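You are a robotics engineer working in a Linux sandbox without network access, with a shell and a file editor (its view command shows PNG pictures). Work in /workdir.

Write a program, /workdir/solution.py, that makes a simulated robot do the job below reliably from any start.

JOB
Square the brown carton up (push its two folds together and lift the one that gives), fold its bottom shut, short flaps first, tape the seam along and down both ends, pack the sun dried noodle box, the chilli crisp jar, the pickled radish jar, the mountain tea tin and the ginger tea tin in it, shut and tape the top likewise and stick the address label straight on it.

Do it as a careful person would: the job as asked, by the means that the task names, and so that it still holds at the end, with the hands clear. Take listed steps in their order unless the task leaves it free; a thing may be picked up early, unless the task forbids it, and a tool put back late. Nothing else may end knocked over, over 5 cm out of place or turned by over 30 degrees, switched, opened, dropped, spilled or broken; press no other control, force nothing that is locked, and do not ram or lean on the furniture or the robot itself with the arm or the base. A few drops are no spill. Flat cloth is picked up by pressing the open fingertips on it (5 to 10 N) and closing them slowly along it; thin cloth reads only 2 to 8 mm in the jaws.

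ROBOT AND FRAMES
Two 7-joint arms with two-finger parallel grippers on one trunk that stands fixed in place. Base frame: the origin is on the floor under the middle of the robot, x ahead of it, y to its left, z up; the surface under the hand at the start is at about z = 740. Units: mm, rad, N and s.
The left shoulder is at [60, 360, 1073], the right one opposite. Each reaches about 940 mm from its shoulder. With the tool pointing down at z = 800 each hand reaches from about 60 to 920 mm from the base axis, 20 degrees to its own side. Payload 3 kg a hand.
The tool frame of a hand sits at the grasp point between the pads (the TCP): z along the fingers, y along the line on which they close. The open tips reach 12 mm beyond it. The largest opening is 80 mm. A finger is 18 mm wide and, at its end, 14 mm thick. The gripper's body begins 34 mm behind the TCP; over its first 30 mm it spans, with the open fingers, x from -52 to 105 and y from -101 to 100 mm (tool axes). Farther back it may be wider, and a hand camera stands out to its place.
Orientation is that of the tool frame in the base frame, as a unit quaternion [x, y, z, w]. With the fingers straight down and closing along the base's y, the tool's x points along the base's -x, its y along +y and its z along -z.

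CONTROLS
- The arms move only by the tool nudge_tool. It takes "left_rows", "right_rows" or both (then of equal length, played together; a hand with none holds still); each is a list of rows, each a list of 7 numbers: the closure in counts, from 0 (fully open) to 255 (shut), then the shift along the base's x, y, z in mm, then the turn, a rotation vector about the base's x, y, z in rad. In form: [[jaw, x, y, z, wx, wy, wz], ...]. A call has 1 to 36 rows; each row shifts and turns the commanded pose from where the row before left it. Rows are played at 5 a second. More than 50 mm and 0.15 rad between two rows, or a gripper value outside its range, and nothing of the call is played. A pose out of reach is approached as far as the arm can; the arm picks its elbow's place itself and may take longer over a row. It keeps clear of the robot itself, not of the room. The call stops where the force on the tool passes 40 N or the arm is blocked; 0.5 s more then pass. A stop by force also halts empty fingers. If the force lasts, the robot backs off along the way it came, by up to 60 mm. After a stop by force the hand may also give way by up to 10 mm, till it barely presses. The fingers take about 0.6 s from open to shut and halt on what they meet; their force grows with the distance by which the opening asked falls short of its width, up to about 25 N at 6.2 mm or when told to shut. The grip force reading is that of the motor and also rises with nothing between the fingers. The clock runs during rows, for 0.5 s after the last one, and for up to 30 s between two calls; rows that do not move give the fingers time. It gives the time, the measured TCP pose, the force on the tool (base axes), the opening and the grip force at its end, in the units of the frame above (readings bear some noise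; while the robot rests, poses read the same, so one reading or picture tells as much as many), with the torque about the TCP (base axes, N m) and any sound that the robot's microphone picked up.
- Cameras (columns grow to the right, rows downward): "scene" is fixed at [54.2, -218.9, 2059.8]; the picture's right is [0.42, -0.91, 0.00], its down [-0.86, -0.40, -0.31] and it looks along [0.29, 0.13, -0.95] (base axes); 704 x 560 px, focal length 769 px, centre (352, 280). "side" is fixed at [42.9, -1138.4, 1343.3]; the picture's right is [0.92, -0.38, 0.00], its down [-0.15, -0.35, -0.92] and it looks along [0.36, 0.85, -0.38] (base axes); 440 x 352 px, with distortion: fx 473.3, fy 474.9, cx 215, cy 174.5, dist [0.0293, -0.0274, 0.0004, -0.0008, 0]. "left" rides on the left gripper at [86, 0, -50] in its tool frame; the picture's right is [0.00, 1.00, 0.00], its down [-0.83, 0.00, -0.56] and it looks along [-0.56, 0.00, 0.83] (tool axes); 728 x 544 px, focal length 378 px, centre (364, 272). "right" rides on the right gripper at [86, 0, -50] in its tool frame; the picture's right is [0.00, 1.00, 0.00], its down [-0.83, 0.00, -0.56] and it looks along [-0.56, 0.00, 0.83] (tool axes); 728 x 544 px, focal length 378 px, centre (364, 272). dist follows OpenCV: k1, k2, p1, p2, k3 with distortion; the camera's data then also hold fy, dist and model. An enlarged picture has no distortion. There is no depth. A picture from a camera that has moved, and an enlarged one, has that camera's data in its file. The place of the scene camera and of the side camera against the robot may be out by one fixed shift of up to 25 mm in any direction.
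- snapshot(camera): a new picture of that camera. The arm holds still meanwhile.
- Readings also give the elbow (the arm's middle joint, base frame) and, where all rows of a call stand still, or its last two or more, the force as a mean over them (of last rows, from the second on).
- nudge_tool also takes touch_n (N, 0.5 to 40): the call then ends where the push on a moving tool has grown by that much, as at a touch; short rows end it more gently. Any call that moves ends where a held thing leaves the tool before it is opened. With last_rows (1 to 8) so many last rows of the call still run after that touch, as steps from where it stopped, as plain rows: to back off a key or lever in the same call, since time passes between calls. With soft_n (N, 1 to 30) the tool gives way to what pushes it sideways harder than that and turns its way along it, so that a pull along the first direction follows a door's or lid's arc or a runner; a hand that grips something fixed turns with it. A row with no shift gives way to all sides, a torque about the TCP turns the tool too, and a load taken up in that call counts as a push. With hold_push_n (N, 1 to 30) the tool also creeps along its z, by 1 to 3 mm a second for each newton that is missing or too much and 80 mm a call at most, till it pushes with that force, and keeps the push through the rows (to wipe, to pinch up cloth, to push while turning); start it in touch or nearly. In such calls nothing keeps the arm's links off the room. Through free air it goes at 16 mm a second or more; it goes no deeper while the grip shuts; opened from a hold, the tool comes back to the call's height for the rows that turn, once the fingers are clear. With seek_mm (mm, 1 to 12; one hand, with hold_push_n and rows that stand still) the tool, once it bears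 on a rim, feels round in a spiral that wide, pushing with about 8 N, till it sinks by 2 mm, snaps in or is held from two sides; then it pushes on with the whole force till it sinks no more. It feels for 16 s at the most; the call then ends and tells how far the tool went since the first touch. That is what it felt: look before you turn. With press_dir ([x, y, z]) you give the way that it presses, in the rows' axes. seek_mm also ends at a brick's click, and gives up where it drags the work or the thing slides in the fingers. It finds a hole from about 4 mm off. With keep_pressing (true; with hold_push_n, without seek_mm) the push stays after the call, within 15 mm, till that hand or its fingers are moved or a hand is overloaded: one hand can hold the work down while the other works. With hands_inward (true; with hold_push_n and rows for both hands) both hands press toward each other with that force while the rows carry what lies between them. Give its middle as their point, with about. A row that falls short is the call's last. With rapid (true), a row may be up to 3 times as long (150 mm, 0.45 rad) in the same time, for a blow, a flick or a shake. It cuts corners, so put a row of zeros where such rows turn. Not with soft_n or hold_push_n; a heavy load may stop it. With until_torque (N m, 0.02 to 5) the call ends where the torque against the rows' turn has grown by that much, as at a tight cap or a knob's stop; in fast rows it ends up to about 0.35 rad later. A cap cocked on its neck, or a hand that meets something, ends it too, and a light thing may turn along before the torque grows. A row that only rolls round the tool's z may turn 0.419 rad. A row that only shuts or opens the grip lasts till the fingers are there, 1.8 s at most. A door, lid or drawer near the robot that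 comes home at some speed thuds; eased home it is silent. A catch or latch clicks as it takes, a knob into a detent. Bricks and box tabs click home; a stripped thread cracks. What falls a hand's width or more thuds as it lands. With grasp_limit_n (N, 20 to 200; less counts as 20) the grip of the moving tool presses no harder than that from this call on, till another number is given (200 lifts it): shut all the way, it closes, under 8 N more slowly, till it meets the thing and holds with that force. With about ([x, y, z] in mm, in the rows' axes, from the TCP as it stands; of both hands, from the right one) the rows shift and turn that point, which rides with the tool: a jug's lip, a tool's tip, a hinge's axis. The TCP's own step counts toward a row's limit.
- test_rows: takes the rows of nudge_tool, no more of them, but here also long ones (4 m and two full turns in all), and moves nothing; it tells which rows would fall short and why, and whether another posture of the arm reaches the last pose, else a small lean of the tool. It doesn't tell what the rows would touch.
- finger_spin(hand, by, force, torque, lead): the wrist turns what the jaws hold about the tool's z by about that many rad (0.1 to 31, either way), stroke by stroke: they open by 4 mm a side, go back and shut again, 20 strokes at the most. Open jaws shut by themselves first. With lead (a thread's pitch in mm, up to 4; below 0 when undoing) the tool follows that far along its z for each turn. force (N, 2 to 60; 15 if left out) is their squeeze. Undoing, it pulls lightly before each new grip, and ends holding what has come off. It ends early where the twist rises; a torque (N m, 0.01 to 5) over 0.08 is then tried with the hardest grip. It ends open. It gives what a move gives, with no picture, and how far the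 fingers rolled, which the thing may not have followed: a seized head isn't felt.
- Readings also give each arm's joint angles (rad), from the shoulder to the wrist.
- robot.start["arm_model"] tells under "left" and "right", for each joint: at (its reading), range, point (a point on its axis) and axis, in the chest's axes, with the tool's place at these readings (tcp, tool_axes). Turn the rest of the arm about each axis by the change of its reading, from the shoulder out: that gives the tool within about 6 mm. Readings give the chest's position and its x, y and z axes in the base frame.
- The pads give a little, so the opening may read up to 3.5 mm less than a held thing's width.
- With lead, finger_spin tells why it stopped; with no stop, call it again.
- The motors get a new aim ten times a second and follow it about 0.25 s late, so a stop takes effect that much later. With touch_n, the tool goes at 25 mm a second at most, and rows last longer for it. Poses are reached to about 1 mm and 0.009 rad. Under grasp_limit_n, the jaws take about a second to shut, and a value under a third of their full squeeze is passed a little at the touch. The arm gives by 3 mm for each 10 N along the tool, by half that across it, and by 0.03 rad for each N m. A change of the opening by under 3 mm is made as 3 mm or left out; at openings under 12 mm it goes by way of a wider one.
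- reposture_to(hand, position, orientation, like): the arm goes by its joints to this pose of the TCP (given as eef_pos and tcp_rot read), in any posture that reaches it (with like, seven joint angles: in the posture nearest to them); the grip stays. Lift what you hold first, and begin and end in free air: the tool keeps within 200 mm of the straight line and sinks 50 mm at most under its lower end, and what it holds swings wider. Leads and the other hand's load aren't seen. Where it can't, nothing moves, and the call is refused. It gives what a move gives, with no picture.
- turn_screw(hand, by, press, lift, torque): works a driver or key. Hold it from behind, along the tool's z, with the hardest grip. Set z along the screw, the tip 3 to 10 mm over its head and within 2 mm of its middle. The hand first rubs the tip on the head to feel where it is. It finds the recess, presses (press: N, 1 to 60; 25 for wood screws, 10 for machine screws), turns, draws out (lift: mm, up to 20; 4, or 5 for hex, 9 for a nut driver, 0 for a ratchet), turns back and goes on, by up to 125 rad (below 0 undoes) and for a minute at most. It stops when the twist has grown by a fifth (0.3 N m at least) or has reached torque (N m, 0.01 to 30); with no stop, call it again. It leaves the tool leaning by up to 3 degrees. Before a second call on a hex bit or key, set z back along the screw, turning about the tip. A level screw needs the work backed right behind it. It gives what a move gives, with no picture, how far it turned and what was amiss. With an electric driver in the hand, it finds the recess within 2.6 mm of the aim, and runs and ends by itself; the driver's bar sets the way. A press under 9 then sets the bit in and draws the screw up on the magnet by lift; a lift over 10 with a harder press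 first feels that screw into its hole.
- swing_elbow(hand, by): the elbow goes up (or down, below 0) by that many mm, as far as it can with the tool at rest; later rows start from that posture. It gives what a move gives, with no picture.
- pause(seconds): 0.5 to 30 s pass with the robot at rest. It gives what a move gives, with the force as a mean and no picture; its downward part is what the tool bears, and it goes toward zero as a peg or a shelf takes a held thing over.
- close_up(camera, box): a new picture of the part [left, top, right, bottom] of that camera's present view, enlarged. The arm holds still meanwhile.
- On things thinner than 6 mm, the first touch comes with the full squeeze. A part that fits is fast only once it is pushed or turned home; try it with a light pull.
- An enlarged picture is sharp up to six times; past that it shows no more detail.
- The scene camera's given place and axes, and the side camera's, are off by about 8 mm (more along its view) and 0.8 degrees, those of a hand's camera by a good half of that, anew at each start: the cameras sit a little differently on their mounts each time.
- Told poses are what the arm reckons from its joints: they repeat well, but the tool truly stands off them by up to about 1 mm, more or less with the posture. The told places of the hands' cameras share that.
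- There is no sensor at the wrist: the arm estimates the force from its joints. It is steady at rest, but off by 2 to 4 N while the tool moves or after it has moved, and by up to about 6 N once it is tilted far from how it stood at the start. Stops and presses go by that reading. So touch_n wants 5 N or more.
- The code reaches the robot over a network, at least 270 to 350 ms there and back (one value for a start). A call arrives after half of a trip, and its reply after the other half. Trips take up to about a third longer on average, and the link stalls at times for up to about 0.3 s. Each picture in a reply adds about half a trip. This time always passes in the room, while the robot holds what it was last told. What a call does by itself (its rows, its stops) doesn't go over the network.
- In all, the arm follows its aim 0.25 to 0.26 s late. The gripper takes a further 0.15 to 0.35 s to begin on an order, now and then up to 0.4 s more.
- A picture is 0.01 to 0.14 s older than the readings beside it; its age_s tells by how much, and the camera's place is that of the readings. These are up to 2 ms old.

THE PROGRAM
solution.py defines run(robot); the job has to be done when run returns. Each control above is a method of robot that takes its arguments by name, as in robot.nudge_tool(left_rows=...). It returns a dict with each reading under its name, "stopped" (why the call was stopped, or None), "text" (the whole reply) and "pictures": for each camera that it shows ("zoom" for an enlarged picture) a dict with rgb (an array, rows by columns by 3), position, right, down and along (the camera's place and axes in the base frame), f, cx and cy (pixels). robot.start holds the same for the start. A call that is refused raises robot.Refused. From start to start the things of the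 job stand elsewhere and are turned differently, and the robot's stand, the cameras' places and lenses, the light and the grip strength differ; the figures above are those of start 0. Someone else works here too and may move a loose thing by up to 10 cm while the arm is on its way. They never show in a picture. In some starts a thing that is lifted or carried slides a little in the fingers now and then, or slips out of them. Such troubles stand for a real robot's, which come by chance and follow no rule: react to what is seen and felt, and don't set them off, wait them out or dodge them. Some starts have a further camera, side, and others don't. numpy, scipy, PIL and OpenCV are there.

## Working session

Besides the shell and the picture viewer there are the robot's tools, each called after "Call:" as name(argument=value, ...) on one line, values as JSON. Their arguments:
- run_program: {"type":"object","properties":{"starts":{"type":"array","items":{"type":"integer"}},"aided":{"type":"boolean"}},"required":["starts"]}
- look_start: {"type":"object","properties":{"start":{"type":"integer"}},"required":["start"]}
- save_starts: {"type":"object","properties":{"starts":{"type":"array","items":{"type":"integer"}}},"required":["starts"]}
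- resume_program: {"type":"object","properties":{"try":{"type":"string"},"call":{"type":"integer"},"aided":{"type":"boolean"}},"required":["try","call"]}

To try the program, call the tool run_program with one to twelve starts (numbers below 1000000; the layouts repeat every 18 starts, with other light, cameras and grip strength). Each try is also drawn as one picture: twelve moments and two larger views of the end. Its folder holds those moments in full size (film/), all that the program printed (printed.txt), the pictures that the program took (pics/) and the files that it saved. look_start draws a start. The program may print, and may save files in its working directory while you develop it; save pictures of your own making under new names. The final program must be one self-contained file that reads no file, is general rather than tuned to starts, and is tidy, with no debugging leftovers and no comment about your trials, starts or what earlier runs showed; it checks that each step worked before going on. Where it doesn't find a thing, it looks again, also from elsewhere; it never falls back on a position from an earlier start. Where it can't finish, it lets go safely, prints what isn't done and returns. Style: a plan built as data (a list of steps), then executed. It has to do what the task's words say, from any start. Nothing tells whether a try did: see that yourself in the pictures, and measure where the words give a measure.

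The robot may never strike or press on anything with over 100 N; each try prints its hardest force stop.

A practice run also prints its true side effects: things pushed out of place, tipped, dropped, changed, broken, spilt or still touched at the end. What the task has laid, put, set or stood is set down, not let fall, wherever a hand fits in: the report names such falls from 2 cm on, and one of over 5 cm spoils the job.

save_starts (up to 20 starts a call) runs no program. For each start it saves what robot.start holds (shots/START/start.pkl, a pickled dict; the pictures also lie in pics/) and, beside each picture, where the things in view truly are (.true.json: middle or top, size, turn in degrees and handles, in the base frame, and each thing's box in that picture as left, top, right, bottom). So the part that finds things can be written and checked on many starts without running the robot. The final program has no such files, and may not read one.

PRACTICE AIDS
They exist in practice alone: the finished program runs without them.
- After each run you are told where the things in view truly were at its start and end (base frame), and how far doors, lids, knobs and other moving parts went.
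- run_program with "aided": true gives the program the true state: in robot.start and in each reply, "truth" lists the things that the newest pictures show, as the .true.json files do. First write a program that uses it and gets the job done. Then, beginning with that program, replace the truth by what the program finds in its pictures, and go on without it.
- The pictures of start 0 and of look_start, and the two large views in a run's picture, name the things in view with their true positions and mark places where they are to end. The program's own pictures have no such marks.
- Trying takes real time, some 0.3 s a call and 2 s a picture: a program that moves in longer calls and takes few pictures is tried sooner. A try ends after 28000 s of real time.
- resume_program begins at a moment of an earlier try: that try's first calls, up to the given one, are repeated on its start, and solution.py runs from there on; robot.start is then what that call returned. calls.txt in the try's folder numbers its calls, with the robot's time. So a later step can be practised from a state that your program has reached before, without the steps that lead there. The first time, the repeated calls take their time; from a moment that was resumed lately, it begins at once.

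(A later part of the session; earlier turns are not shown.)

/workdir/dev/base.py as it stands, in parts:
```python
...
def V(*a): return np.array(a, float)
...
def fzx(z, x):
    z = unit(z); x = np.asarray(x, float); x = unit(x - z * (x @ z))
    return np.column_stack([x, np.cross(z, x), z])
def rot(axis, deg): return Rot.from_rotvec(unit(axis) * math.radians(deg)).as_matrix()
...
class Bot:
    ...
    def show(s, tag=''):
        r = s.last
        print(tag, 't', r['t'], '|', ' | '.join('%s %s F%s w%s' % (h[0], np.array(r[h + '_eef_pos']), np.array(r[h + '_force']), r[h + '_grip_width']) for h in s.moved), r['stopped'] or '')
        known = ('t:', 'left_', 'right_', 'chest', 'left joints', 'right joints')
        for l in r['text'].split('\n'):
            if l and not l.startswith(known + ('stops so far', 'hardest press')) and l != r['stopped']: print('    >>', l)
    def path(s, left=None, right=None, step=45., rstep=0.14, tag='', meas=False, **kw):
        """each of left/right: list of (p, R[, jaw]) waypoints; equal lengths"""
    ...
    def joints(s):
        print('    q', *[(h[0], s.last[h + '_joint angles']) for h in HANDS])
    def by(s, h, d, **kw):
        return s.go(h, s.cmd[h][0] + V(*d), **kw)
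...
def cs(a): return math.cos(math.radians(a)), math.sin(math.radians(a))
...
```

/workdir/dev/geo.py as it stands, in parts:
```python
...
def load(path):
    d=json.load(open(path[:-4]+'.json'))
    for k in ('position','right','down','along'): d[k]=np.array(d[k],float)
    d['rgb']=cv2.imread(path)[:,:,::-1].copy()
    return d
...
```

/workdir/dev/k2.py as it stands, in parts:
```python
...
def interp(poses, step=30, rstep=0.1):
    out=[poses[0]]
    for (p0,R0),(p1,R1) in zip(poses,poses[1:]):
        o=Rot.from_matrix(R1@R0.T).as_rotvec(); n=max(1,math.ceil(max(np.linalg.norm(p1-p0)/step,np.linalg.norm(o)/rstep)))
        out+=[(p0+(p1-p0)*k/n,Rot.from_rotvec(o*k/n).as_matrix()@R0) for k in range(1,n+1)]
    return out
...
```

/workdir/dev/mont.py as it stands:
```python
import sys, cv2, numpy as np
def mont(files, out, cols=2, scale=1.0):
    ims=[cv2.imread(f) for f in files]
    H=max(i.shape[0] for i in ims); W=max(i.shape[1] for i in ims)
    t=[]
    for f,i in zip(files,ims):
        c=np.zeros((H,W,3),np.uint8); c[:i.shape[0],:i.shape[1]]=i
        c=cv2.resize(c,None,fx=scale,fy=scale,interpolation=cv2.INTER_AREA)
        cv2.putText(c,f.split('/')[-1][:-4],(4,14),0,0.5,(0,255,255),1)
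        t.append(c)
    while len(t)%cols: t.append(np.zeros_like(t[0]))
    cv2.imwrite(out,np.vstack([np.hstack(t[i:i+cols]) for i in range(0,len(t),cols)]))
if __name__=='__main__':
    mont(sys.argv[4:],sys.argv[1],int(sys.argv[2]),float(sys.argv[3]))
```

Call:
resume_program(try="022_start11", call=44, aided=true)

```text
start 11: the program ran to its end; ended at 161 s after 49 calls; force stops 0; side effects: none; picture: runs/028_start11/film.png
truly, at the start (base frame, mm): brown carton middle [378.0, -52.0, 742.0], turned -90.0 degrees; sun dried noodle box middle [630.0, -45.0, 760.0], turned -90.0 degrees; brown carton inside top [336.0, -52.0, 813.0], turned -90.0 degrees; chilli crisp jar middle [311.0, 208.0, 772.0], turned -33.0 degrees; pickled radish jar middle [332.0, 110.0, 772.0], turned 99.0 degrees; mountain tea tin middle [460.0, 184.0, 774.0], turned -88.0 degrees; ginger tea tin middle [518.0, 116.0, 774.0], turned -79.0 degrees; address label middle [625.0, 143.0, 815.0], turned -86.0 degrees; carton leaflet middle [774.0, -150.0, 873.0], turned -90.0 degrees; brown carton back top flap middle [462.0, -192.0, 751.0], turned to 0.0 degrees (shut 90.0, open 0.0); red tape gun middle [500.0, -369.0, 769.0], turned 7.0 degrees; brown carton right top flap middle [458.0, -222.0, 744.0], turned to -0.0 degrees (shut 90.0, open 0.0); brown carton front top flap middle [461.0, -52.0, 742.0], turned to 0.0 degrees (shut 90.0, open 0.0); brown carton left top flap middle [457.0, -22.0, 748.0], turned to 0.0 degrees (shut 90.0, open 0.0); brown carton back wall middle [378.0, -192.0, 751.0], turned to 178.0 degrees (shut 90.0, open 0.0); brown carton right wall middle [378.0, -222.0, 744.0], turned to 2.0 degrees (shut 90.0, open 0.0)
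truly, at the end (base frame, mm): brown carton middle [379.0, -77.0, 742.0], turned -90.0 degrees; sun dried noodle box middle [630.0, -45.0, 760.0], turned -90.0 degrees; chilli crisp jar middle [311.0, 208.0, 772.0], turned -33.0 degrees; pickled radish jar middle [371.0, 225.0, 772.0], turned 99.0 degrees; mountain tea tin middle [442.0, 225.0, 774.0], turned -90.0 degrees; ginger tea tin middle [505.0, 225.0, 774.0], turned -90.0 degrees; address label middle [625.0, 143.0, 815.0], turned -86.0 degrees; brown carton left wall middle [379.0, 4.0, 811.0], turned to 72.3 degrees (shut 90.0, open 0.0); brown carton right wall middle [380.0, -200.0, 810.0], turned to 72.3 degrees (shut 90.0, open 0.0); brown carton back wall middle [379.0, -119.0, 879.0], turned to 107.7 degrees (shut 90.0, open 0.0); brown carton left bottom flap middle [299.0, 3.0, 811.0], turned to -0.0 degrees (shut 90.0, open 0.0); brown carton left top flap middle [459.0, 4.0, 811.0], turned to 0.1 degrees (shut 90.0, open 0.0); brown carton right bottom flap middle [300.0, -200.0, 810.0], turned to 0.3 degrees (shut 90.0, open 0.0); brown carton back bottom flap middle [296.0, -120.0, 879.0], turned to 0.1 degrees (shut 90.0, open 0.0); brown carton right top flap middle [460.0, -200.0, 810.0], turned to 0.0 degrees (shut 90.0, open 0.0); brown carton back top flap middle [463.0, -119.0, 879.0], turned to 0.0 degrees (shut 90.0, open 0.0)
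truly, parts that move: brown carton back top flap turns from 90 (shut) to 0 (open) degrees: 0 at the start, 0 to 0 on the way, 0 at the end; brown carton right top flap turns from 90 (shut) to 0 (open) degrees: -0 at the start, -0 to -0 on the way, 0 at the end; brown carton front top flap turns from 90 (shut) to 0 (open) degrees: 0 at the start, 0 to 0.3 on the way, 0.3 at the end; brown carton left top flap turns from 90 (shut) to 0 (open) degrees: 0 at the start, 0 to 0.1 on the way, 0.1 at the end; brown carton back wall turns from 90 (shut) to 0 (open) degrees: 178 at the start, 89.6 to 178 on the way, 107.7 at the end; brown carton right wall turns from 90 (shut) to 0 (open) degrees: 2 at the start, 2 to 90.4 on the way, 72.3 at the end; brown carton right bottom flap turns from 90 (shut) to 0 (open) degrees: 0 at the start, 0 to 0.3 on the way, 0.3 at the end; brown carton back bottom flap turns from 90 (shut) to 0 (open) degrees: 0.1 at the start, 0.1 to 0.1 on the way, 0.1 at the end
8  3.3 -0.4] 0.01
 t 138.0 | l [378.5   3.2 869.2] F[ 0.6 -2.6 -0.4] w61.2 | r [ 377.4 -230.2  869.3] F[-0.1 -0.3  1.3] w61.2 
xside tilt5 open t 139.7 | l [379.   -0.4 867.8] F[ 1.6 19.3 -1.5] w61.2 | r [ 377.7 -226.2  868.4] F[ -1.1 -18.2   1.8] w61.2 
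    off left [ 1.   6.6 -1.5] 0.019
    off right [-0.3 -5.2 -0.9] 0.012
 t 140.9 | l [379.1  -1.3 879.7] F[ 1.3 16.1  0. ] w61.2 | r [ 377.7 -225.6  881.2] F[  1.8 -16.    1.1] w61.2 
    off left [ 1.1  5.7 -1.6] 0.015
    off right [-0.3 -4.6 -0.1] 0.006
   SNAP C left wall 81.8
       [([379.0, -109.0, 752.0], -90.0, 6), ([379.0, -114.0, 895.0], None, None)]
 t 142.6 | l [379.   -0.6 868.2] F[ 0.9 18.2 -0.4] w61.2 | r [ 378.1 -225.9  868.7] F[  1.  -19.1   1.3] w61.2 
    off left [ 1.   6.4 -1.1] 0.02
    off right [ 0.1 -4.9 -0.6] 0.008
 t 143.9 | l [378.    2.7 869.6] F[ 0.  -0.7 -1.6] w61.2 | r [ 377.7 -230.2  869.5] F[-0.5 -0.2  0. ] w61.2 
 t 145.8 | l [378.6  18.9 950. ] F[ 2.3 -1.3 -2.8] w61.2 | r [ 377.3 -247.3  949.2] F[ 0.7 -1.1 -0.6] w61.2 
 t 147.7 | l [378.1   5.4 867.3] F[-0.3 -0.8  0. ] w61.2 | r [ 377.9 -233.4  866.2] F[ 0.9  0.4 -0.9] w61.2 
xside tilt20 open t 149.2 | l [378.8  -1.2 866.8] F[-0.5  2.2 -1.6] w61.2 | r [ 377.8 -226.9  866. ] F[ 1.7 -1.1  0.1] w61.2 
 t 150.4 | l [378.5  -0.6 878.4] F[ 0.5  2.4 -0.6] w61.2 | r [ 377.6 -226.5  879. ] F[ 0.6 -2.5 -0.5] w61.2 
   SNAP C left wall 71.7
       [([379.0, -91.0, 754.0], -90.0, 7), ([379.0, -118.0, 895.0], None, None)]
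 t 152.2 | l [378.6  -1.2 866.8] F[ 0.7  2.4 -0.4] w61.2 | r [ 377.8 -227.2  866.9] F[ 0.  -0.1  0.2] w61.2 
 t 153.4 | l [378.5   5.8 866.9] F[ 0.3 -0.8 -0.7] w61.2 | r [ 377.6 -233.2  866.8] F[ 0.8  1.8 -0.6] w61.2 
xside tilt20 open t 155.1 | l [379.5   0.9 867.9] F[-1.  14.9  3.8] w61.2 | r [ 378.6 -227.5  866.4] F[  0.4 -14.5  -0.8] w61.2 
    off left [1.5 5.3 1.4] 0.01
    off right [ 0.6 -3.9 -0.1] 0.005
 t 156.3 | l [379.4  -2.  878.9] F[0.4 6.6 1.5] w61.2 | r [ 378.7 -226.1  878.5] F[ 0.9 -8.5 -0.3] w61.2 
   SNAP C left wall 65.8
       [([379.0, -77.0, 753.0], -90.0, 6), ([379.0, -119.0, 890.0], None, None)]
 t 158.1 | l [379.1   0.5 867.8] F[ 1.2 14.4  3.8] w61.2 | r [ 378.1 -227.6  867. ] F[ -0.4 -15.2  -0.4] w61.2 
    off left [1.1 4.9 1.3] 0.009
    off right [ 0.1 -4.   0.5] 0.002
 t 159.4 | l [379.    6.2 866.7] F[-0.2 -1.7 -1.3] w61.2 | r [ 377.2 -232.6  866.5] F[-0.2  2.1  0.1] w61.2 
 t 160.8 | l [378.7  21.7 946.3] F[ 0.5 -3.  -2.1] w61.2 | r [ 377.6 -250.4  946. ] F[ 1.   1.3 -1. ] w61.2
```

```bash
cd /workdir; cut -c1-230 runs/028_start11/printed.txt | grep -v "^    off"; python3 dev/mont.py pics/m28.png 4 0.5 runs/028_start11/pics/*zoom.png
```

```text
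 t 96.2 | r [ 377.4 -279.1  985.6] F[0.9 1.5 0. ] w0.0 
 t 100.1 | l [378.8   3.2 866.1] F[ 2.6  0.6 -0.8] w60.8 | r [ 377.4 -229.8  866. ] F[0.1 0.5 0.1] w60.8 
xside open t 101.6 | l [378.8  -0.  866.3] F[-0.4 12.2  2.6] w60.8 | r [ 377.5 -226.3  866.1] F[ -0.7 -11.3   2. ] w60.8 
 t 102.8 | l [378.7  -0.  876.9] F[ 0.1  9.9 -1.8] w60.8 | r [ 377.4 -226.4  877.4] F[  2.1 -12.3   1.2] w60.8 
   SNAP C left wall 89.9
       [([378.0, -114.0, 753.0], -90.0, 0), ([379.0, -113.0, 897.0], None, None)]
 t 104.7 | l [378.2  -0.5 866. ] F[1.2 9.5 1.7] w60.8 | r [ 377.1 -226.8  865.9] F[ -0.3 -10.4   0.5] w60.8 
 t 105.9 | l [377.8   2.7 866. ] F[ 1.2 -0.5  0. ] w60.8 | r [ 377.6 -230.4  866. ] F[0.4 0.2 0.2] w60.8 
xside open t 107.6 | l [379.   -0.2 865.9] F[-1.7 21.8  4.3] w60.8 | r [ 377.7 -226.3  865.8] F[ -1.  -23.3   3.1] w61.2 
 t 109.0 | l [378.9  -0.1 876.2] F[ 2.  19.  -2.7] w60.8 | r [ 377.1 -226.4  876.4] F[  0.7 -20.    0.4] w61.2 
   SNAP C left wall 90.0
       [([378.0, -113.0, 752.0], -90.0, 0), ([379.0, -113.0, 896.0], None, None)]
 t 110.8 | l [378.9  -0.5 865.7] F[-1.5 20.5  3.7] w60.8 | r [ 377.  -226.7  865.9] F[ -0.3 -20.3   3.4] w61.2 
 t 112.1 | l [378.7   2.6 866. ] F[ 0.6 -1.7 -0.1] w60.8 | r [ 377.7 -230.1  865.8] F[ 0.3  0.6 -0.2] w60.8 
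 t 113.7 | l [378.3  18.6 946.4] F[ 1.9 -1.8 -0.2] w60.8 | r [ 377.6 -246.7  946. ] F[-0.4 -1.1 -0.2] w60.8 
 t 117.0 | l [378.5   3.  866.5] F[ 0.6  0.4 -0.7] w0.0 | r [ 377.3 -230.5  865.6] F[ 1.1 -0.4  1.1] w0.0 
xside closed t 118.4 | l [378.7   0.4 866.8] F[-1.4 13.4  2.5] w0.0 | r [ 377.5 -225.9  866.1] F[  0.7 -11.7   2.4] w0.0 
 t 119.6 | l [379.   -0.2 877.1] F[ 0.9  8.9 -2.2] w0.0 | r [ 377.3 -226.9  877.4] F[ 2.2 -9.9 -0.1] w0.0 
   SNAP C left wall 89.7
       [([378.0, -113.0, 753.0], -90.0, 0), ([379.0, -113.0, 897.0], None, None)]
 t 121.4 | l [378.6  -0.4 866.5] F[ 0.5 11.2  1.6] w0.0 | r [ 377.1 -226.7  866. ] F[ -0.4 -10.7   3.2] w0.0 
 t 122.7 | l [378.1   2.4 866.6] F[ 1.  -2.6 -0.2] w0.0 | r [ 378.1 -230.3  865.8] F[0.8 1.1 0.8] w0.0 
xside closed t 124.3 | l [378.9   0.5 866.4] F[ 0.3 22.1  4.1] w0.0 | r [ 377.6 -226.   865.7] F[  0.  -22.4   5.4] w0.0 
 t 125.6 | l [379.1   0.4 876.4] F[ 0.6 22.4 -2.5] w0.0 | r [ 377.4 -226.2  876.5] F[  0.8 -21.8  -0.6] w0.0 
   SNAP C left wall 90.2
       [([379.0, -113.0, 752.0], -90.0, 0), ([379.0, -112.0, 896.0], None, None)]
 t 127.3 | l [378.8   0.4 866.1] F[-0.3 19.7  4.4] w0.0 | r [ 377.4 -225.8  865.9] F[  0.9 -22.3   2.2] w0.0 
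 t 128.6 | l [377.9   2.8 866.2] F[ 1.8 -0.5 -1.5] w0.0 | r [ 377.4 -230.2  866. ] F[0.1 0.4 1.3] w0.0 
 t 130.3 | l [378.4  18.5 946.4] F[ 0.8 -1.8 -1.5] w0.0 | r [ 377.5 -247.4  945.6] F[-1.1  0.4  0.3] w0.0 
 t 132.2 | l [378.4   2.8 869.5] F[ 0.4  0.1 -1. ] w61.2 | r [ 377.9 -230.2  868.7] F[ 0.4 -1.2  1.3] w61.2 
xside tilt5 open t 133.7 | l [378.6  -0.4 868.3] F[ 1.1 11.4 -2.1] w61.2 | r [ 377.3 -226.7  868.2] F[  0.5 -11.1   0.5] w61.2 
 t 135.0 | l [378.8  -0.4 880.3] F[ 1.   8.1 -0.3] w61.2 | r [ 378.  -226.5  880.2] F[  0.6 -10.6  -0.3] w61.2 
   SNAP C left wall 88.7
       [([379.0, -111.0, 742.0], -90.0, 0), ([379.0, -114.0, 885.0], None, None)]
 t 136.7 | l [378.8  -0.7 868.9] F[ 1.6  9.2 -0.8] w61.2 | r [ 377.5 -226.8  869. ] F[  0.2 -10.3   0.4] w61.2 
 t 138.0 | l [378.5   3.2 869.2] F[ 0.6 -2.6 -0.4] w61.2 | r [ 377.4 -230.2  869.3] F[-0.1 -0.3  1.3] w61.2 
xside tilt5 open t 139.7 | l [379.   -0.4 867.8] F[ 1.6 19.3 -1.5] w61.2 | r [ 377.7 -226.2  868.4] F[ -1.1 -18.2   1.8] w61.2 
 t 140.9 | l [379.1  -1.3 879.7] F[ 1.3 16.1  0. ] w61.2 | r [ 377.7 -225.6  881.2] F[  1.8 -16.    1.1] w61.2 
   SNAP C left wall 81.8
       [([379.0, -109.0, 752.0], -90.0, 6), ([379.0, -114.0, 895.0], None, None)]
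 t 142.6 | l [379.   -0.6 868.2] F[ 0.9 18.2 -0.4] w61.2 | r [ 378.1 -225.9  868.7] F[  1.  -19.1   1.3] w61.2 
 t 143.9 | l [378.    2.7 869.6] F[ 0.  -0.7 -1.6] w61.2 | r [ 377.7 -230.2  869.5] F[-0.5 -0.2  0. ] w61.2 
 t 145.8 | l [378.6  18.9 950. ] F[ 2.3 -1.3 -2.8] w61.2 | r [ 377.3 -247.3  949.2] F[ 0.7 -1.1 -0.6] w61.2 
 t 147.7 | l [378.1   5.4 867.3] F[-0.3 -0.8  0. ] w61.2 | r [ 377.9 -233.4  866.2] F[ 0.9  0.4 -0.9] w61.2 
xside tilt20 open t 149.2 | l [378.8  -1.2 866.8] F[-0.5  2.2 -1.6] w61.2 | r [ 377.8 -226.9  866. ] F[ 1.7 -1.1  0.1] w61.2 
 t 150.4 | l [378.5  -0.6 878.4] F[ 0.5  2.4 -0.6] w61.2 | r [ 377.6 -226.5  879. ] F[ 0.6 -2.5 -0.5] w61.2 
   SNAP C left wall 71.7
       [([379.0, -91.0, 754.0], -90.0, 7), ([379.0, -118.0, 895.0], None, None)]
 t 152.2 | l [378.6  -1.2 866.8] F[ 0.7  2.4 -0.4] w61.2 | r [ 377.8 -227.2  866.9] F[ 0.  -0.1  0.2] w61.2 
 t 153.4 | l [378.5   5.8 866.9] F[ 0.3 -0.8 -0.7] w61.2 | r [ 377.6 -233.2  866.8] F[ 0.8  1.8 -0.6] w61.2 
xside tilt20 open t 155.1 | l [379.5   0.9 867.9] F[-1.  14.9  3.8] w61.2 | r [ 378.6 -227.5  866.4] F[  0.4 -14.5  -0.8] w61.2 
 t 156.3 | l [379.4  -2.  878.9] F[0.4 6.6 1.5] w61.2 | r [ 378.7 -226.1  878.5] F[ 0.9 -8.5 -0.3] w61.2 
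   SNAP C left wall 65.8
       [([379.0, -77.0, 753.0], -90.0, 6), ([379.0, -119.0, 890.0], None, None)]
 t 158.1 | l [379.1   0.5 867.8] F[ 1.2 14.4  3.8] w61.2 | r [ 378.1 -227.6  867. ] F[ -0.4 -15.2  -0.4] w61.2 
 t 159.4 | l [379.    6.2 866.7] F[-0.2 -1.7 -1.3] w61.2 | r [ 377.2 -232.6  866.5] F[-0.2  2.1  0.1] w61.2 
 t 160.8 | l [378.7  21.7 946.3] F[ 0.5 -3.  -2.1] w61.2 | r [ 377.6 -250.4  946. ] F[ 1.   1.3 -1. ] w61.2 
```

View /workdir/pics/m28.png

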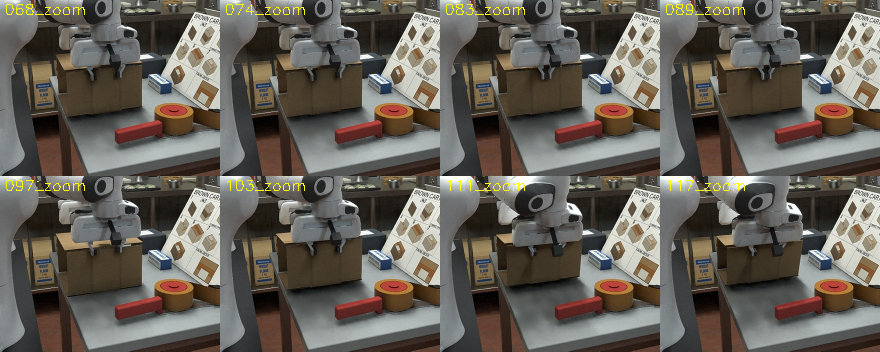

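```bash
cd /workdir; python3 - <<'EOF'
import json,glob
for f in ['shots/11/pics/000_scene.true.json']:
    for t in json.load(open(glob.glob('shots/11/pics/*scene*.true.json')[0])):
        if 'carton' in t['name'] or 'gun' in t['name'] or 'label' in t['name']: print(t)
EOF
ls runs/002_start0/pics | head -40; ls pics
```

```text
000_left.json
000_left.png
000_right.json
000_right.png
000_scene.json
000_scene.png
000_side.json
000_side.png
003_right.json
003_right.png
004_zoom.json
004_zoom.png
007_right.json
007_right.png
008_side.json
008_side.png
009_zoom.json
009_zoom.png
011_scene.json
011_scene.png
012_zoom.json
012_zoom.png
013_zoom.json
013_zoom.png
014_zoom.json
014_zoom.png
015_zoom.json
015_zoom.png
lay.png
m.png
m2.png
m28.png
scenes0.png
scenes1.png
scenes2.pngTraceback (most recent call last):
  File "<stdin>", line 4, in <module>
TypeError: string indices must be integers, not 'str'
```

```bash
cd /workdir; head -c 600 shots/11/pics/000_scene.true.json; echo; cat dev/lay.py | head -20; python3 - <<'EOF'
import json,glob
d=json.load(open('/workdir/shots/11/pics/000_scene.true.json'))
for k,v in d.items():
    if isinstance(v,list):
        for t in v: print(t)
    else: print(k,v)
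EOF
```

```text
{"time_s": 0.0, "things": [{"name": "brown carton", "centre": [378.0, -52.0, 742.0], "size": [200.0, 96.0, 4.0], "yaw": -90.0, "tilt": 0, "foot_top_z": [740.0, 743.0], "box": [308, 264, 397, 336]}, {"name": "sun dried noodle box", "centre": [630.0, -45.0, 760.0], "size": [116.0, 44.0, 40.0], "yaw": -90.0, "tilt": 0, "foot_top_z": [740.0, 780.0], "box": [202, 171, 261, 244]}, {"name": "brown carton inside", "top": [336.0, -52.0, 813.0], "size": [188.0, 128.0], "yaw": -90.0}, {"name": "chilli crisp jar", "centre": [311.0, 208.0, 772.0], "size": [50.0, 50.0, 64.0], "yaw": -33.0, "tilt": 0, "foot_
import json,glob,numpy as np,math,cv2
def truth(s):
    T={}
    for f in glob.glob(f'shots/{s}/pics/*.true.json'):
        d=json.load(open(f))
        for t in (d if isinstance(d,list) else d.get('things',d)): T[t['name']]=t
    return T
if __name__=='__main__':
    tiles=[]
    for s in range(18):
        T=truth(s)
        c=T.get('brown carton')
        if c is None:
            print(s,'no carton',list(T)); continue
        a=math.radians(c['yaw']+90); R=np.array([[math.cos(a),math.sin(a)],[-math.sin(a),math.cos(a)]])
        o=np.array(c['centre'][:2])+R.T@[0,-70]
        print(s,'flat centre',o.round(),'yaw',c['yaw']+90,end=' | ')
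        im=np.full((500,760,3),255,np.uint8)
        def P(p): return (int(380-p[1]),int(380-p[0]))
        def box(cen,sz,yaw,col):
time_s 0.0
{'name': 'brown carton', 'centre': [378.0, -52.0, 742.0], 'size': [200.0, 96.0, 4.0], 'yaw': -90.0, 'tilt': 0, 'foot_top_z': [740.0, 743.0], 'box': [308, 264, 397, 336]}
{'name': 'sun dried noodle box', 'centre': [630.0, -45.0, 760.0], 'size': [116.0, 44.0, 40.0], 'yaw': -90.0, 'tilt': 0, 'foot_top_z': [740.0, 780.0], 'box': [202, 171, 261, 244]}
{'name': 'brown carton inside', 'top': [336.0, -52.0, 813.0], 'size': [188.0, 128.0], 'yaw': -90.0}
{'name': 'chilli crisp jar', 'centre': [311.0, 208.0, 772.0], 'size': [50.0, 50.0, 64.0], 'yaw': -33.0, 'tilt': 0, 'foot_top_z': [740.0, 804.0], 'box': [304, 408, 337, 442]}
{'name': 'pickled radish jar', 'centre': [332.0, 110.0, 772.0], 'size': [50.0, 50.0, 64.0], 'yaw': 99.0, 'tilt': 0, 'foot_top_z': [740.0, 804.0], 'box': [323, 346, 355, 382]}
{'name': 'mountain tea tin', 'centre': [460.0, 184.0, 774.0], 'size': [47.0, 47.0, 68.0], 'yaw': -88.0, 'tilt': 0, 'foot_top_z': [740.0, 808.0], 'box': [225, 345, 268, 388]}
{'name': 'ginger tea tin', 'centre': [518.0, 116.0, 774.0], 'size': [47.0, 47.0, 68.0], 'yaw': -79.0, 'tilt': 0, 'foot_top_z': [740.0, 808.0], 'box': [216, 292, 258, 334]}
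{'name': 'address label', 'centre': [625.0, 143.0, 815.0], 'size': [62.0, 100.0, 0.0], 'yaw': -86.0, 'tilt': 0, 'foot_top_z': [814.0, 816.0], 'box': [135, 261, 204, 316]}
{'name': 'carton leaflet', 'centre': [774.0, -150.0, 873.0], 'size': [420.0, 193.0, 265.0], 'yaw': -90.0, 'tilt': 0, 'foot_top_z': [740.0, 1005.0], 'box': [35, 0, 299, 247]}
{'name': 'brown carton back top flap', 'centre': [462.0, -192.0, 751.0], 'handles': [[489.0, -192.0, 751.0]], 'moves': 'turns', 'axis': [0.0, 1.0, 0.0], 'pivot': [426.0, -192.0, 751.0], 'now': 0.0, 'shut_open': [90.0, 0.0], 'box': [313, 132, 398, 237]}
{'name': 'red tape gun', 'centre': [500.0, -369.0, 769.0], 'size': [307.0, 125.0, 58.0], 'yaw': 7.0, 'tilt': 0, 'foot_top_z': [740.0, 798.0], 'handles': [[409.0, -398.0, 769.0]], 'box': [316, 32, 468, 123]}
{'name': 'brown carton right top flap', 'centre': [458.0, -222.0, 744.0], 'handles': [[485.0, -222.0, 744.0]], 'moves': 'turns', 'axis': [0.0, -1.0, 0.03], 'pivot': [422.0, -222.0, 744.0], 'now': -0.0, 'shut_open': [90.0, 0.0]}
{'name': 'brown carton front top flap', 'centre': [461.0, -52.0, 742.0], 'handles': [[489.0, -52.0, 742.0]], 'moves': 'turns', 'axis': [0.0, -1.0, 0.0], 'pivot': [426.0, -52.0, 742.0], 'now': 0.0, 'shut_open': [90.0, 0.0], 'box': [274, 220, 347, 307]}
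{'name': 'brown carton left top flap', 'centre': [457.0, -22.0, 748.0], 'handles': [[485.0, -22.0, 748.0]], 'moves': 'turns', 'axis': [0.0, 1.0, -0.03], 'pivot': [422.0, -22.0, 748.0], 'now': 0.0, 'shut_open': [90.0, 0.0], 'box': [275, 223, 348, 307]}
{'name': 'brown carton back wall', 'centre': [378.0, -192.0, 751.0], 'moves': 'turns', 'axis': [-1.0, 0.0, 0.0], 'pivot': [378.0, -292.0, 749.0], 'now': 178.0, 'shut_open': [90.0, 0.0], 'box': [347, 148, 448, 264]}
{'name': 'brown carton right wall', 'centre': [378.0, -222.0, 744.0], 'moves': 'turns', 'axis': [-1.0, 0.0, 0.0], 'pivot': [378.0, -152.0, 743.0], 'now': 2.0, 'shut_open': [90.0, 0.0]}
```

```bash
cd /workdir; python3 dev/mont.py pics/m.png 3 0.8 runs/002_start0/pics/003_right.png runs/002_start0/pics/004_zoom.png runs/002_start0/pics/007_right.png runs/002_start0/pics/009_zoom.png runs/002_start0/pics/012_zoom.png runs/002_start0/pics/013_zoom.png
```

```text
(no output)
```

View /workdir/pics/m.png

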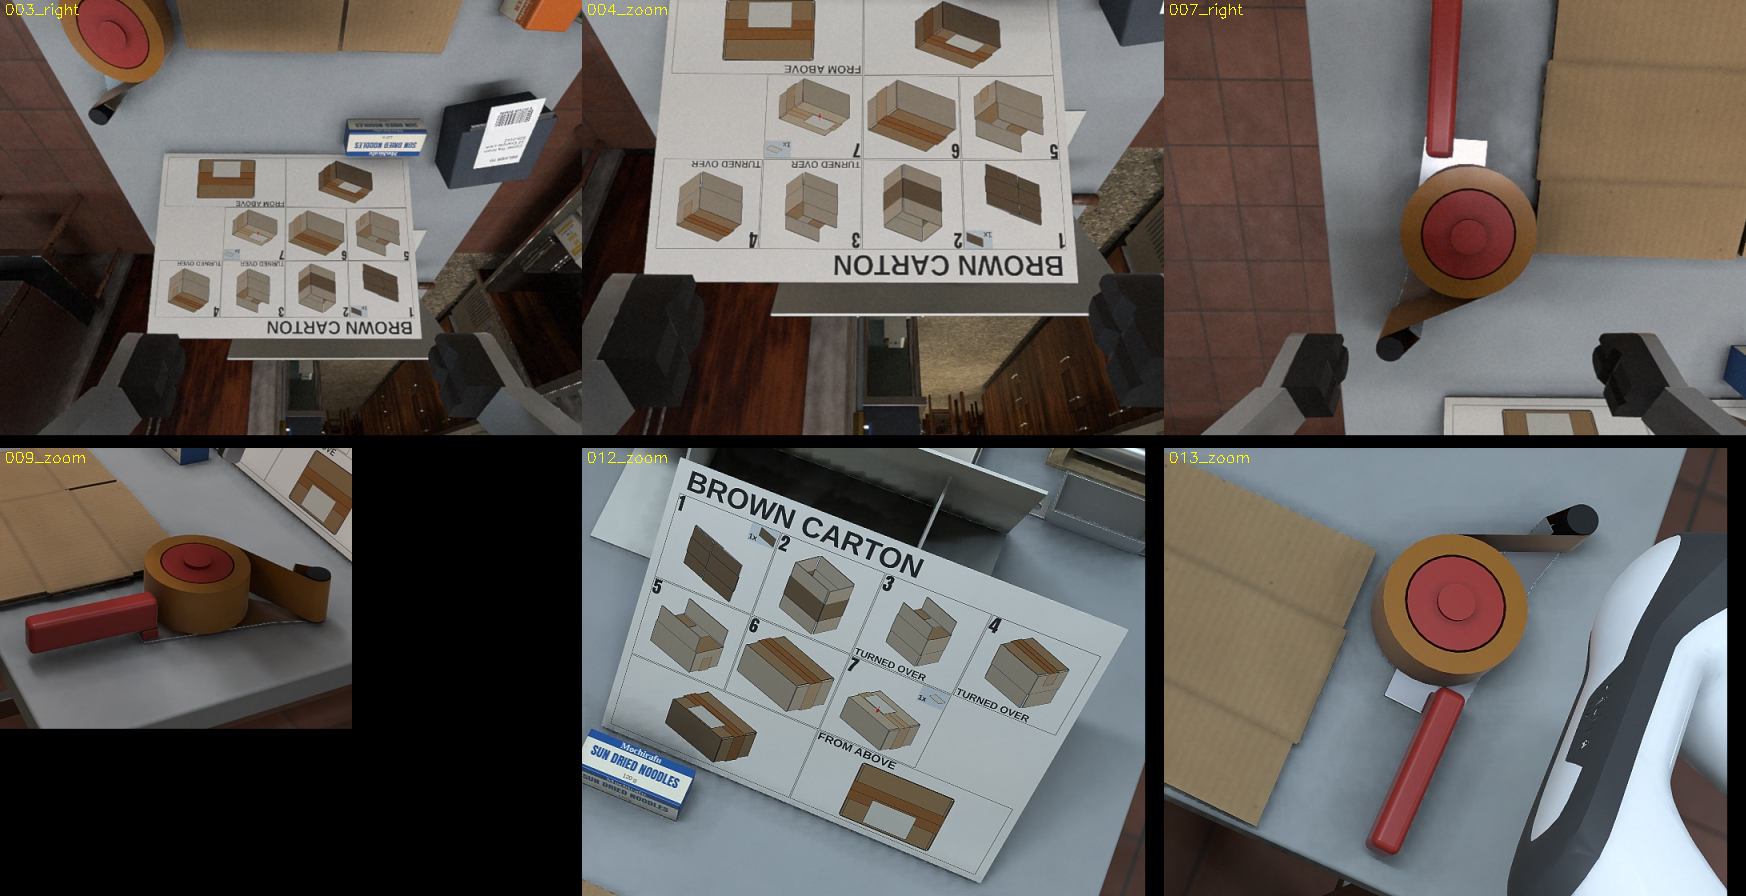

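```bash
cd /workdir; cat dev/base.py > solution.py; cat >> solution.py <<'EOF'
def run(robot):
    b = Bot(robot)
    def snap():
        b.snap('side', ('left wall', 'back bottom', 'top flap'), box=[40, 60, 330, 300])
        print('      ', [(t['centre'], t.get('yaw'), t.get('tilt')) for n, t in b.T.items() if n in ('brown carton', 'brown carton back wall')])
    y = -114
    def pose(H, phi, s=50, off=0):
        c, si = cs(phi); d = V(-c, 0, si); n = V(si, 0, c)
        return H + d * s + n * off, fzx(-d, Y)
    H0 = V(330, y, 885)
    b.by('right', [0, -100, 50])
    R = pose(H0, 50)[1]
    p = V(281, y, 897)
    b.path(left=[(p - R[:, 2] * 60 + 30 * Z, R, 0), (p - R[:, 2] * 40, R), (p, R)]); b.joints()
    P = pose(H0, 50)[0]
    b.path(left=[(p + (P - p) * k, R, int(235 * k)) for k in np.linspace(0.1, 1, 10)] + [(P, R, 255)] * 3); snap()
    def hinge(th, px): return V(px, y, 740) + rot(Y, th) @ V(-166, 0, 145)
    for th0, th1 in ((0, 20), (20, 40), (40, 60), (60, 75), (75, 90)):
        lst = []
        for th in np.linspace(th0, th1, 6)[1:]:
            beta = np.interp(th, [0, 20, 60, 90], [50, 45, 35, 20])
            lst.append(pose(hinge(th, np.interp(th, [0, 40], [496, 420])) + Z * np.interp(th, [0, 20, 80, 90], [0, 1, 1, 0]), th + beta))
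        b.path(left=lst, step=15, tag=str(th1)); snap()
    b.joints()
    b.path(left=[pose(hinge(90, 420), 100)], step=10); snap()
    b.path(left=[(None, None, 150)] * 4); snap()
    b.by('left', [0, 0, 80]); snap()
EOF
```

```text
(no output)
```

Call:
resume_program(try="022_start11", call=44, aided=true)

```text
start 11: the program ran to its end; ended at 123 s after 20 calls; force stops 0; side effects: none; picture: runs/029_start11/film.png
truly, at the start (base frame, mm): brown carton middle [378.0, -52.0, 742.0], turned -90.0 degrees; sun dried noodle box middle [630.0, -45.0, 760.0], turned -90.0 degrees; brown carton inside top [336.0, -52.0, 813.0], turned -90.0 degrees; chilli crisp jar middle [311.0, 208.0, 772.0], turned -33.0 degrees; pickled radish jar middle [332.0, 110.0, 772.0], turned 99.0 degrees; mountain tea tin middle [460.0, 184.0, 774.0], turned -88.0 degrees; ginger tea tin middle [518.0, 116.0, 774.0], turned -79.0 degrees; address label middle [625.0, 143.0, 815.0], turned -86.0 degrees; carton leaflet middle [774.0, -150.0, 873.0], turned -90.0 degrees; brown carton back top flap middle [462.0, -192.0, 751.0], turned to 0.0 degrees (shut 90.0, open 0.0); red tape gun middle [500.0, -369.0, 769.0], turned 7.0 degrees; brown carton right top flap middle [458.0, -222.0, 744.0], turned to -0.0 degrees (shut 90.0, open 0.0); brown carton front top flap middle [461.0, -52.0, 742.0], turned to 0.0 degrees (shut 90.0, open 0.0); brown carton left top flap middle [457.0, -22.0, 748.0], turned to 0.0 degrees (shut 90.0, open 0.0); brown carton back wall middle [378.0, -192.0, 751.0], turned to 178.0 degrees (shut 90.0, open 0.0); brown carton right wall middle [378.0, -222.0, 744.0], turned to 2.0 degrees (shut 90.0, open 0.0)
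truly, at the end (base frame, mm): brown carton middle [406.0, -113.0, 742.0], turned -90.0 degrees; sun dried noodle box middle [630.0, -45.0, 760.0], turned -90.0 degrees; chilli crisp jar middle [311.0, 208.0, 772.0], turned -33.0 degrees; pickled radish jar middle [371.0, 225.0, 772.0], turned 99.0 degrees; mountain tea tin middle [442.0, 225.0, 774.0], turned -90.0 degrees; ginger tea tin middle [505.0, 225.0, 774.0], turned -90.0 degrees; address label middle [625.0, 143.0, 815.0], turned -86.0 degrees; brown carton back top flap middle [490.0, -116.0, 885.0], turned to 0.0 degrees (shut 90.0, open 0.0); brown carton back wall middle [406.0, -115.0, 885.0], turned to 91.0 degrees (shut 90.0, open 0.0); brown carton right wall middle [405.0, -216.0, 814.0], turned to 89.0 degrees (shut 90.0, open 0.0); brown carton right bottom flap middle [326.0, -216.0, 813.0], turned to 0.0 degrees (shut 90.0, open 0.0); brown carton left top flap middle [486.0, -13.0, 814.0], turned to -0.0 degrees (shut 90.0, open 0.0); brown carton right top flap middle [485.0, -216.0, 813.0], turned to 0.0 degrees (shut 90.0, open 0.0); red tape gun middle [500.0, -369.0, 769.0], turned 7.0 degrees; carton leaflet middle [774.0, -150.0, 873.0], turned -90.0 degrees; brown carton back bottom flap middle [322.0, -115.0, 886.0], turned to -0.2 degrees (shut 90.0, open 0.0)
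truly, parts that move: brown carton back top flap turns from 90 (shut) to 0 (open) degrees: 0 at the start, 0 to 0 on the way, 0 at the end; brown carton right top flap turns from 90 (shut) to 0 (open) degrees: -0 at the start, -0 to -0 on the way, 0 at the end; brown carton front top flap turns from 90 (shut) to 0 (open) degrees: 0 at the start, 0 to 0.7 on the way, 0.7 at the end; brown carton left top flap turns from 90 (shut) to 0 (open) degrees: 0 at the start, 0 to 0 on the way, -0 at the end; brown carton back wall turns from 90 (shut) to 0 (open) degrees: 178 at the start, 90.4 to 178 on the way, 91 at the end; brown carton right wall turns from 90 (shut) to 0 (open) degrees: 2 at the start, 2 to 89.6 on the way, 89 at the end; brown carton right bottom flap turns from 90 (shut) to 0 (open) degrees: 0 at the start, 0 to 0 on the way, 0 at the end; brown carton back bottom flap turns from 90 (shut) to 0 (open) degrees: 0.1 at the start, -0.2 to 0.1 on the way, -0.2 at the end
[-1.14, -0.271, 2.386, 2.377, -0.986, 0.583, 0.557]) ('r', [0.456, -0.777, -0.67, 2.845, -0.241, 0.981, 0.084])
 t 103.3 | l [ 297.7 -113.6  923.3] F[ 0.5 -0.2 -1.6] w0.0 
   SNAP C back bottom -0.2; C back top 0.0; C front top 0.7; C left top -0.0; C left wall 89.0; C right top 0.0
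       [([406.0, -113.0, 742.0], -90.0, 0), ([406.0, -115.0, 885.0], None, None)]
20 t 105.7 | l [ 330.6 -113.9  979.1] F[-0.4 -0.5 -1.9] w0.0 
   SNAP C back bottom -0.2; C back top 0.0; C left top -0.0; C left wall 89.0; C right top 0.0
       [([406.0, -113.0, 742.0], -90.0, 0), ([406.0, -115.0, 885.0], None, None)]
40 t 108.2 | l [ 377.8 -114.2 1008. ] F[ 1.7  0.1 -0.7] w0.0 
   SNAP C back bottom -0.2; C back top 0.0; C left top -0.0; C left wall 89.0; C right top 0.0
       [([406.0, -113.0, 742.0], -90.0, 0), ([406.0, -115.0, 885.0], None, None)]
60 t 111.6 | l [ 467.  -114.  1007.1] F[ 0.8  0.  -1.3] w0.0 
   SNAP C back bottom -0.2; C back top 0.0; C front top 0.7; C left top -0.0; C left wall 89.0; C right top 0.0
       [([406.0, -113.0, 742.0], -90.0, 0), ([406.0, -115.0, 885.0], None, None)]
75 t 114.1 | l [ 527.7 -114.6  987.7] F[ 1.  -1.5 -0.2] w0.0 
   SNAP C back bottom -0.2; C back top 0.0; C front top 0.7; C left top -0.0; C left wall 89.0; C right top 0.0
       [([406.0, -113.0, 742.0], -90.0, 0), ([406.0, -115.0, 885.0], None, None)]
90 t 116.5 | l [ 581.8 -113.9  953.3] F[ 2.3 -1.4 -0.2] w0.0 
   SNAP C back bottom -0.2; C back top 0.0; C front top 0.7; C left top -0.0; C left wall 89.0; C right top 0.0
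       [([406.0, -113.0, 742.0], -90.0, 0), ([406.0, -115.0, 885.0], None, None)]
    q ('l', [-2.058, -0.941, 2.423, 1.084, 0.73, 1.625, -1.155]) ('r', [0.456, -0.777, -0.67, 2.845, -0.241, 0.981, 0.084])
 t 118.4 | l [ 573.3 -113.7  955.1] F[ 0.8 -0.7 -0.2] w0.0 
   SNAP C back bottom -0.2; C back top 0.0; C front top 0.7; C left top -0.0; C left wall 89.0; C right top 0.0
       [([406.0, -113.0, 742.0], -90.0, 0), ([406.0, -115.0, 885.0], None, None)]
 t 121.0 | l [ 573.4 -113.7  955. ] F[ 1.1 -0.4 -0.5] w33.1 
   SNAP C back bottom -0.2; C back top 0.0; C front top 0.7; C left top -0.0; C left wall 89.0; C right top 0.0
       [([406.0, -113.0, 742.0], -90.0, 0), ([406.0, -115.0, 885.0], None, None)]
 t 122.8 | l [ 574.  -113.9 1035. ] F[ 1.5 -1.8 -0.9] w33.1 
   SNAP C back bottom -0.2; C back top 0.0; C front top 0.7; C left top -0.0; C left wall 89.0; C right top 0.0
       [([406.0, -113.0, 742.0], -90.0, 0), ([406.0, -115.0, 885.0], None, None)]
```

```bash
cd /workdir; cat > dev/show.sh <<'EOF'
#!/bin/bash
# show.sh [cols scale glob]: prints the newest run and draws its pictures
d=$(ls -d /workdir/runs/* | tail -1); echo $d
cut -c1-${W:-250} $d/printed.txt | tail -${N:-80}
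python3 /workdir/dev/mont.py /workdir/pics/m.png ${1:-4} ${2:-0.8} $(ls $d/pics/*${3:-zoom}.png | tail -${M:-16})
EOF
chmod +x dev/show.sh; dev/show.sh
```

```text
/workdir/runs/029_start11
 t 96.5 | r [ 377.3 -378.3 1005.5] F[-0.1  1.2 -0.2] w0.0 
 t 99.1 | l [ 281.  -113.9  897.2] F[ 0.2  0.7 -1.5] w80.2 
    q ('l', [-1.14, -0.271, 2.386, 2.377, -0.986, 0.583, 0.557]) ('r', [0.456, -0.777, -0.67, 2.845, -0.241, 0.981, 0.084])
 t 103.3 | l [ 297.7 -113.6  923.3] F[ 0.5 -0.2 -1.6] w0.0 
   SNAP C back bottom -0.2; C back top 0.0; C front top 0.7; C left top -0.0; C left wall 89.0; C right top 0.0
       [([406.0, -113.0, 742.0], -90.0, 0), ([406.0, -115.0, 885.0], None, None)]
20 t 105.7 | l [ 330.6 -113.9  979.1] F[-0.4 -0.5 -1.9] w0.0 
   SNAP C back bottom -0.2; C back top 0.0; C left top -0.0; C left wall 89.0; C right top 0.0
       [([406.0, -113.0, 742.0], -90.0, 0), ([406.0, -115.0, 885.0], None, None)]
40 t 108.2 | l [ 377.8 -114.2 1008. ] F[ 1.7  0.1 -0.7] w0.0 
   SNAP C back bottom -0.2; C back top 0.0; C left top -0.0; C left wall 89.0; C right top 0.0
       [([406.0, -113.0, 742.0], -90.0, 0), ([406.0, -115.0, 885.0], None, None)]
60 t 111.6 | l [ 467.  -114.  1007.1] F[ 0.8  0.  -1.3] w0.0 
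   SNAP C back bottom -0.2; C back top 0.0; C front top 0.7; C left top -0.0; C left wall 89.0; C right top 0.0
       [([406.0, -113.0, 742.0], -90.0, 0), ([406.0, -115.0, 885.0], None, None)]
75 t 114.1 | l [ 527.7 -114.6  987.7] F[ 1.  -1.5 -0.2] w0.0 
   SNAP C back bottom -0.2; C back top 0.0; C front top 0.7; C left top -0.0; C left wall 89.0; C right top 0.0
       [([406.0, -113.0, 742.0], -90.0, 0), ([406.0, -115.0, 885.0], None, None)]
90 t 116.5 | l [ 581.8 -113.9  953.3] F[ 2.3 -1.4 -0.2] w0.0 
   SNAP C back bottom -0.2; C back top 0.0; C front top 0.7; C left top -0.0; C left wall 89.0; C right top 0.0
       [([406.0, -113.0, 742.0], -90.0, 0), ([406.0, -115.0, 885.0], None, None)]
    q ('l', [-2.058, -0.941, 2.423, 1.084, 0.73, 1.625, -1.155]) ('r', [0.456, -0.777, -0.67, 2.845, -0.241, 0.981, 0.084])
 t 118.4 | l [ 573.3 -113.7  955.1] F[ 0.8 -0.7 -0.2] w0.0 
   SNAP C back bottom -0.2; C back top 0.0; C front top 0.7; C left top -0.0; C left wall 89.0; C right top 0.0
       [([406.0, -113.0, 742.0], -90.0, 0), ([406.0, -115.0, 885.0], None, None)]
 t 121.0 | l [ 573.4 -113.7  955. ] F[ 1.1 -0.4 -0.5] w33.1 
   SNAP C back bottom -0.2; C back top 0.0; C front top 0.7; C left top -0.0; C left wall 89.0; C right top 0.0
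       [([406.0, -113.0, 742.0], -90.0, 0), ([406.0, -115.0, 885.0], None, None)]
 t 122.8 | l [ 574.  -113.9 1035. ] F[ 1.5 -1.8 -0.9] w33.1 
   SNAP C back bottom -0.2; C back top 0.0; C front top 0.7; C left top -0.0; C left wall 89.0; C right top 0.0
       [([406.0, -113.0, 742.0], -90.0, 0), ([406.0, -115.0, 885.0], None, None)]
```

View /workdir/pics/m.png

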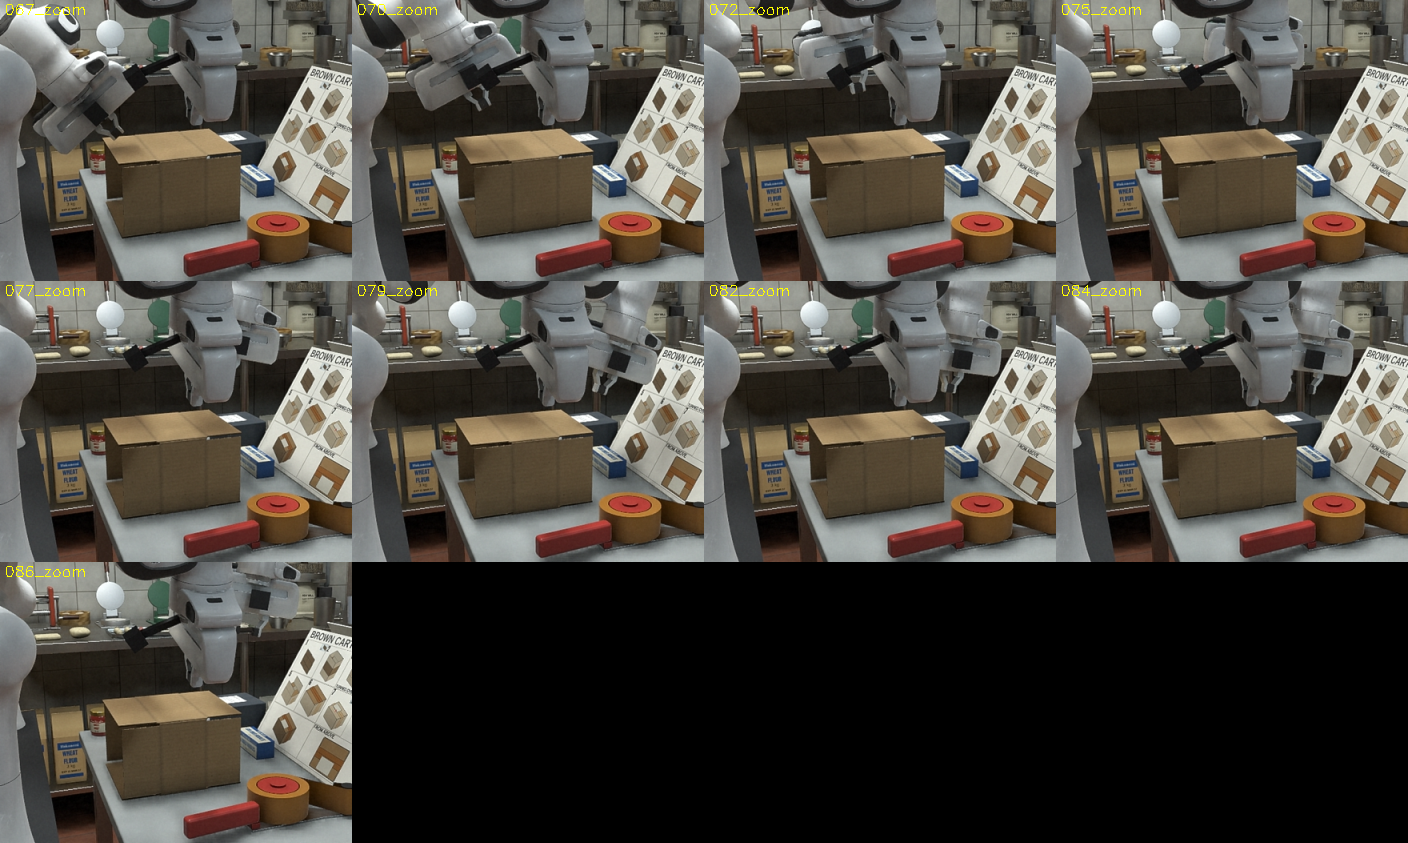

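```bash
cd /workdir; cat dev/base.py > solution.py; cat >> solution.py <<'EOF'
def run(robot):
    b = Bot(robot)
    def snap():
        b.snap('side', ('left wall', 'back bottom', 'front top'), box=[40, 60, 330, 300])
        print('      ', [(t['centre'], t.get('yaw'), t.get('tilt')) for n, t in b.T.items() if n in ('brown carton', 'brown carton back wall')])
    y = -114
    def pose(H, phi, s=52, e=None):
        c, si = cs(phi); d = V(-c, 0, si)
        c, si = cs(phi if e is None else e)
        return H + d * s, fzx(V(c, 0, -si), Y)
    H0 = V(330, y, 885)
    b.by('right', [0, -160, 50])
    p, R = pose(H0, 0, e=35)
    b.path(left=[(p - R[:, 2] * 60 + 30 * Z, R, 0), (p - X * 50, R), (p, R), (p, R, 185), (p, R), (p, R)]); b.joints(); snap()
    b.path(left=[pose(H0, a, e=35) + (int(185 + a * 2),) for a in np.linspace(5, 35, 7)] + [(None, None, 255)] * 3); snap()
    def hinge(th, px): return V(px, y, 740) + rot(Y, th) @ V(-166, 0, 145)
    for th0, th1 in ((0, 20), (20, 40), (40, 60), (60, 75), (75, 90)):
        lst = []
        for th in np.linspace(th0, th1, 6)[1:]:
            beta = np.interp(th, [0, 20, 60, 90], [35, 35, 35, 20])
            lst.append(pose(hinge(th, np.interp(th, [0, 40], [496, 420])) + Z * np.interp(th, [0, 20, 80, 90], [0, 1, 1, 0]), th + beta))
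        b.path(left=lst, step=15, tag=str(th1)); snap()
    b.joints()
    b.path(left=[pose(hinge(90, 420), 100)], step=10); snap()
    b.path(left=[(None, None, 150)] * 4); snap()
    b.by('left', [0, 0, 80]); snap()
EOF
```

```text
(no output)
```

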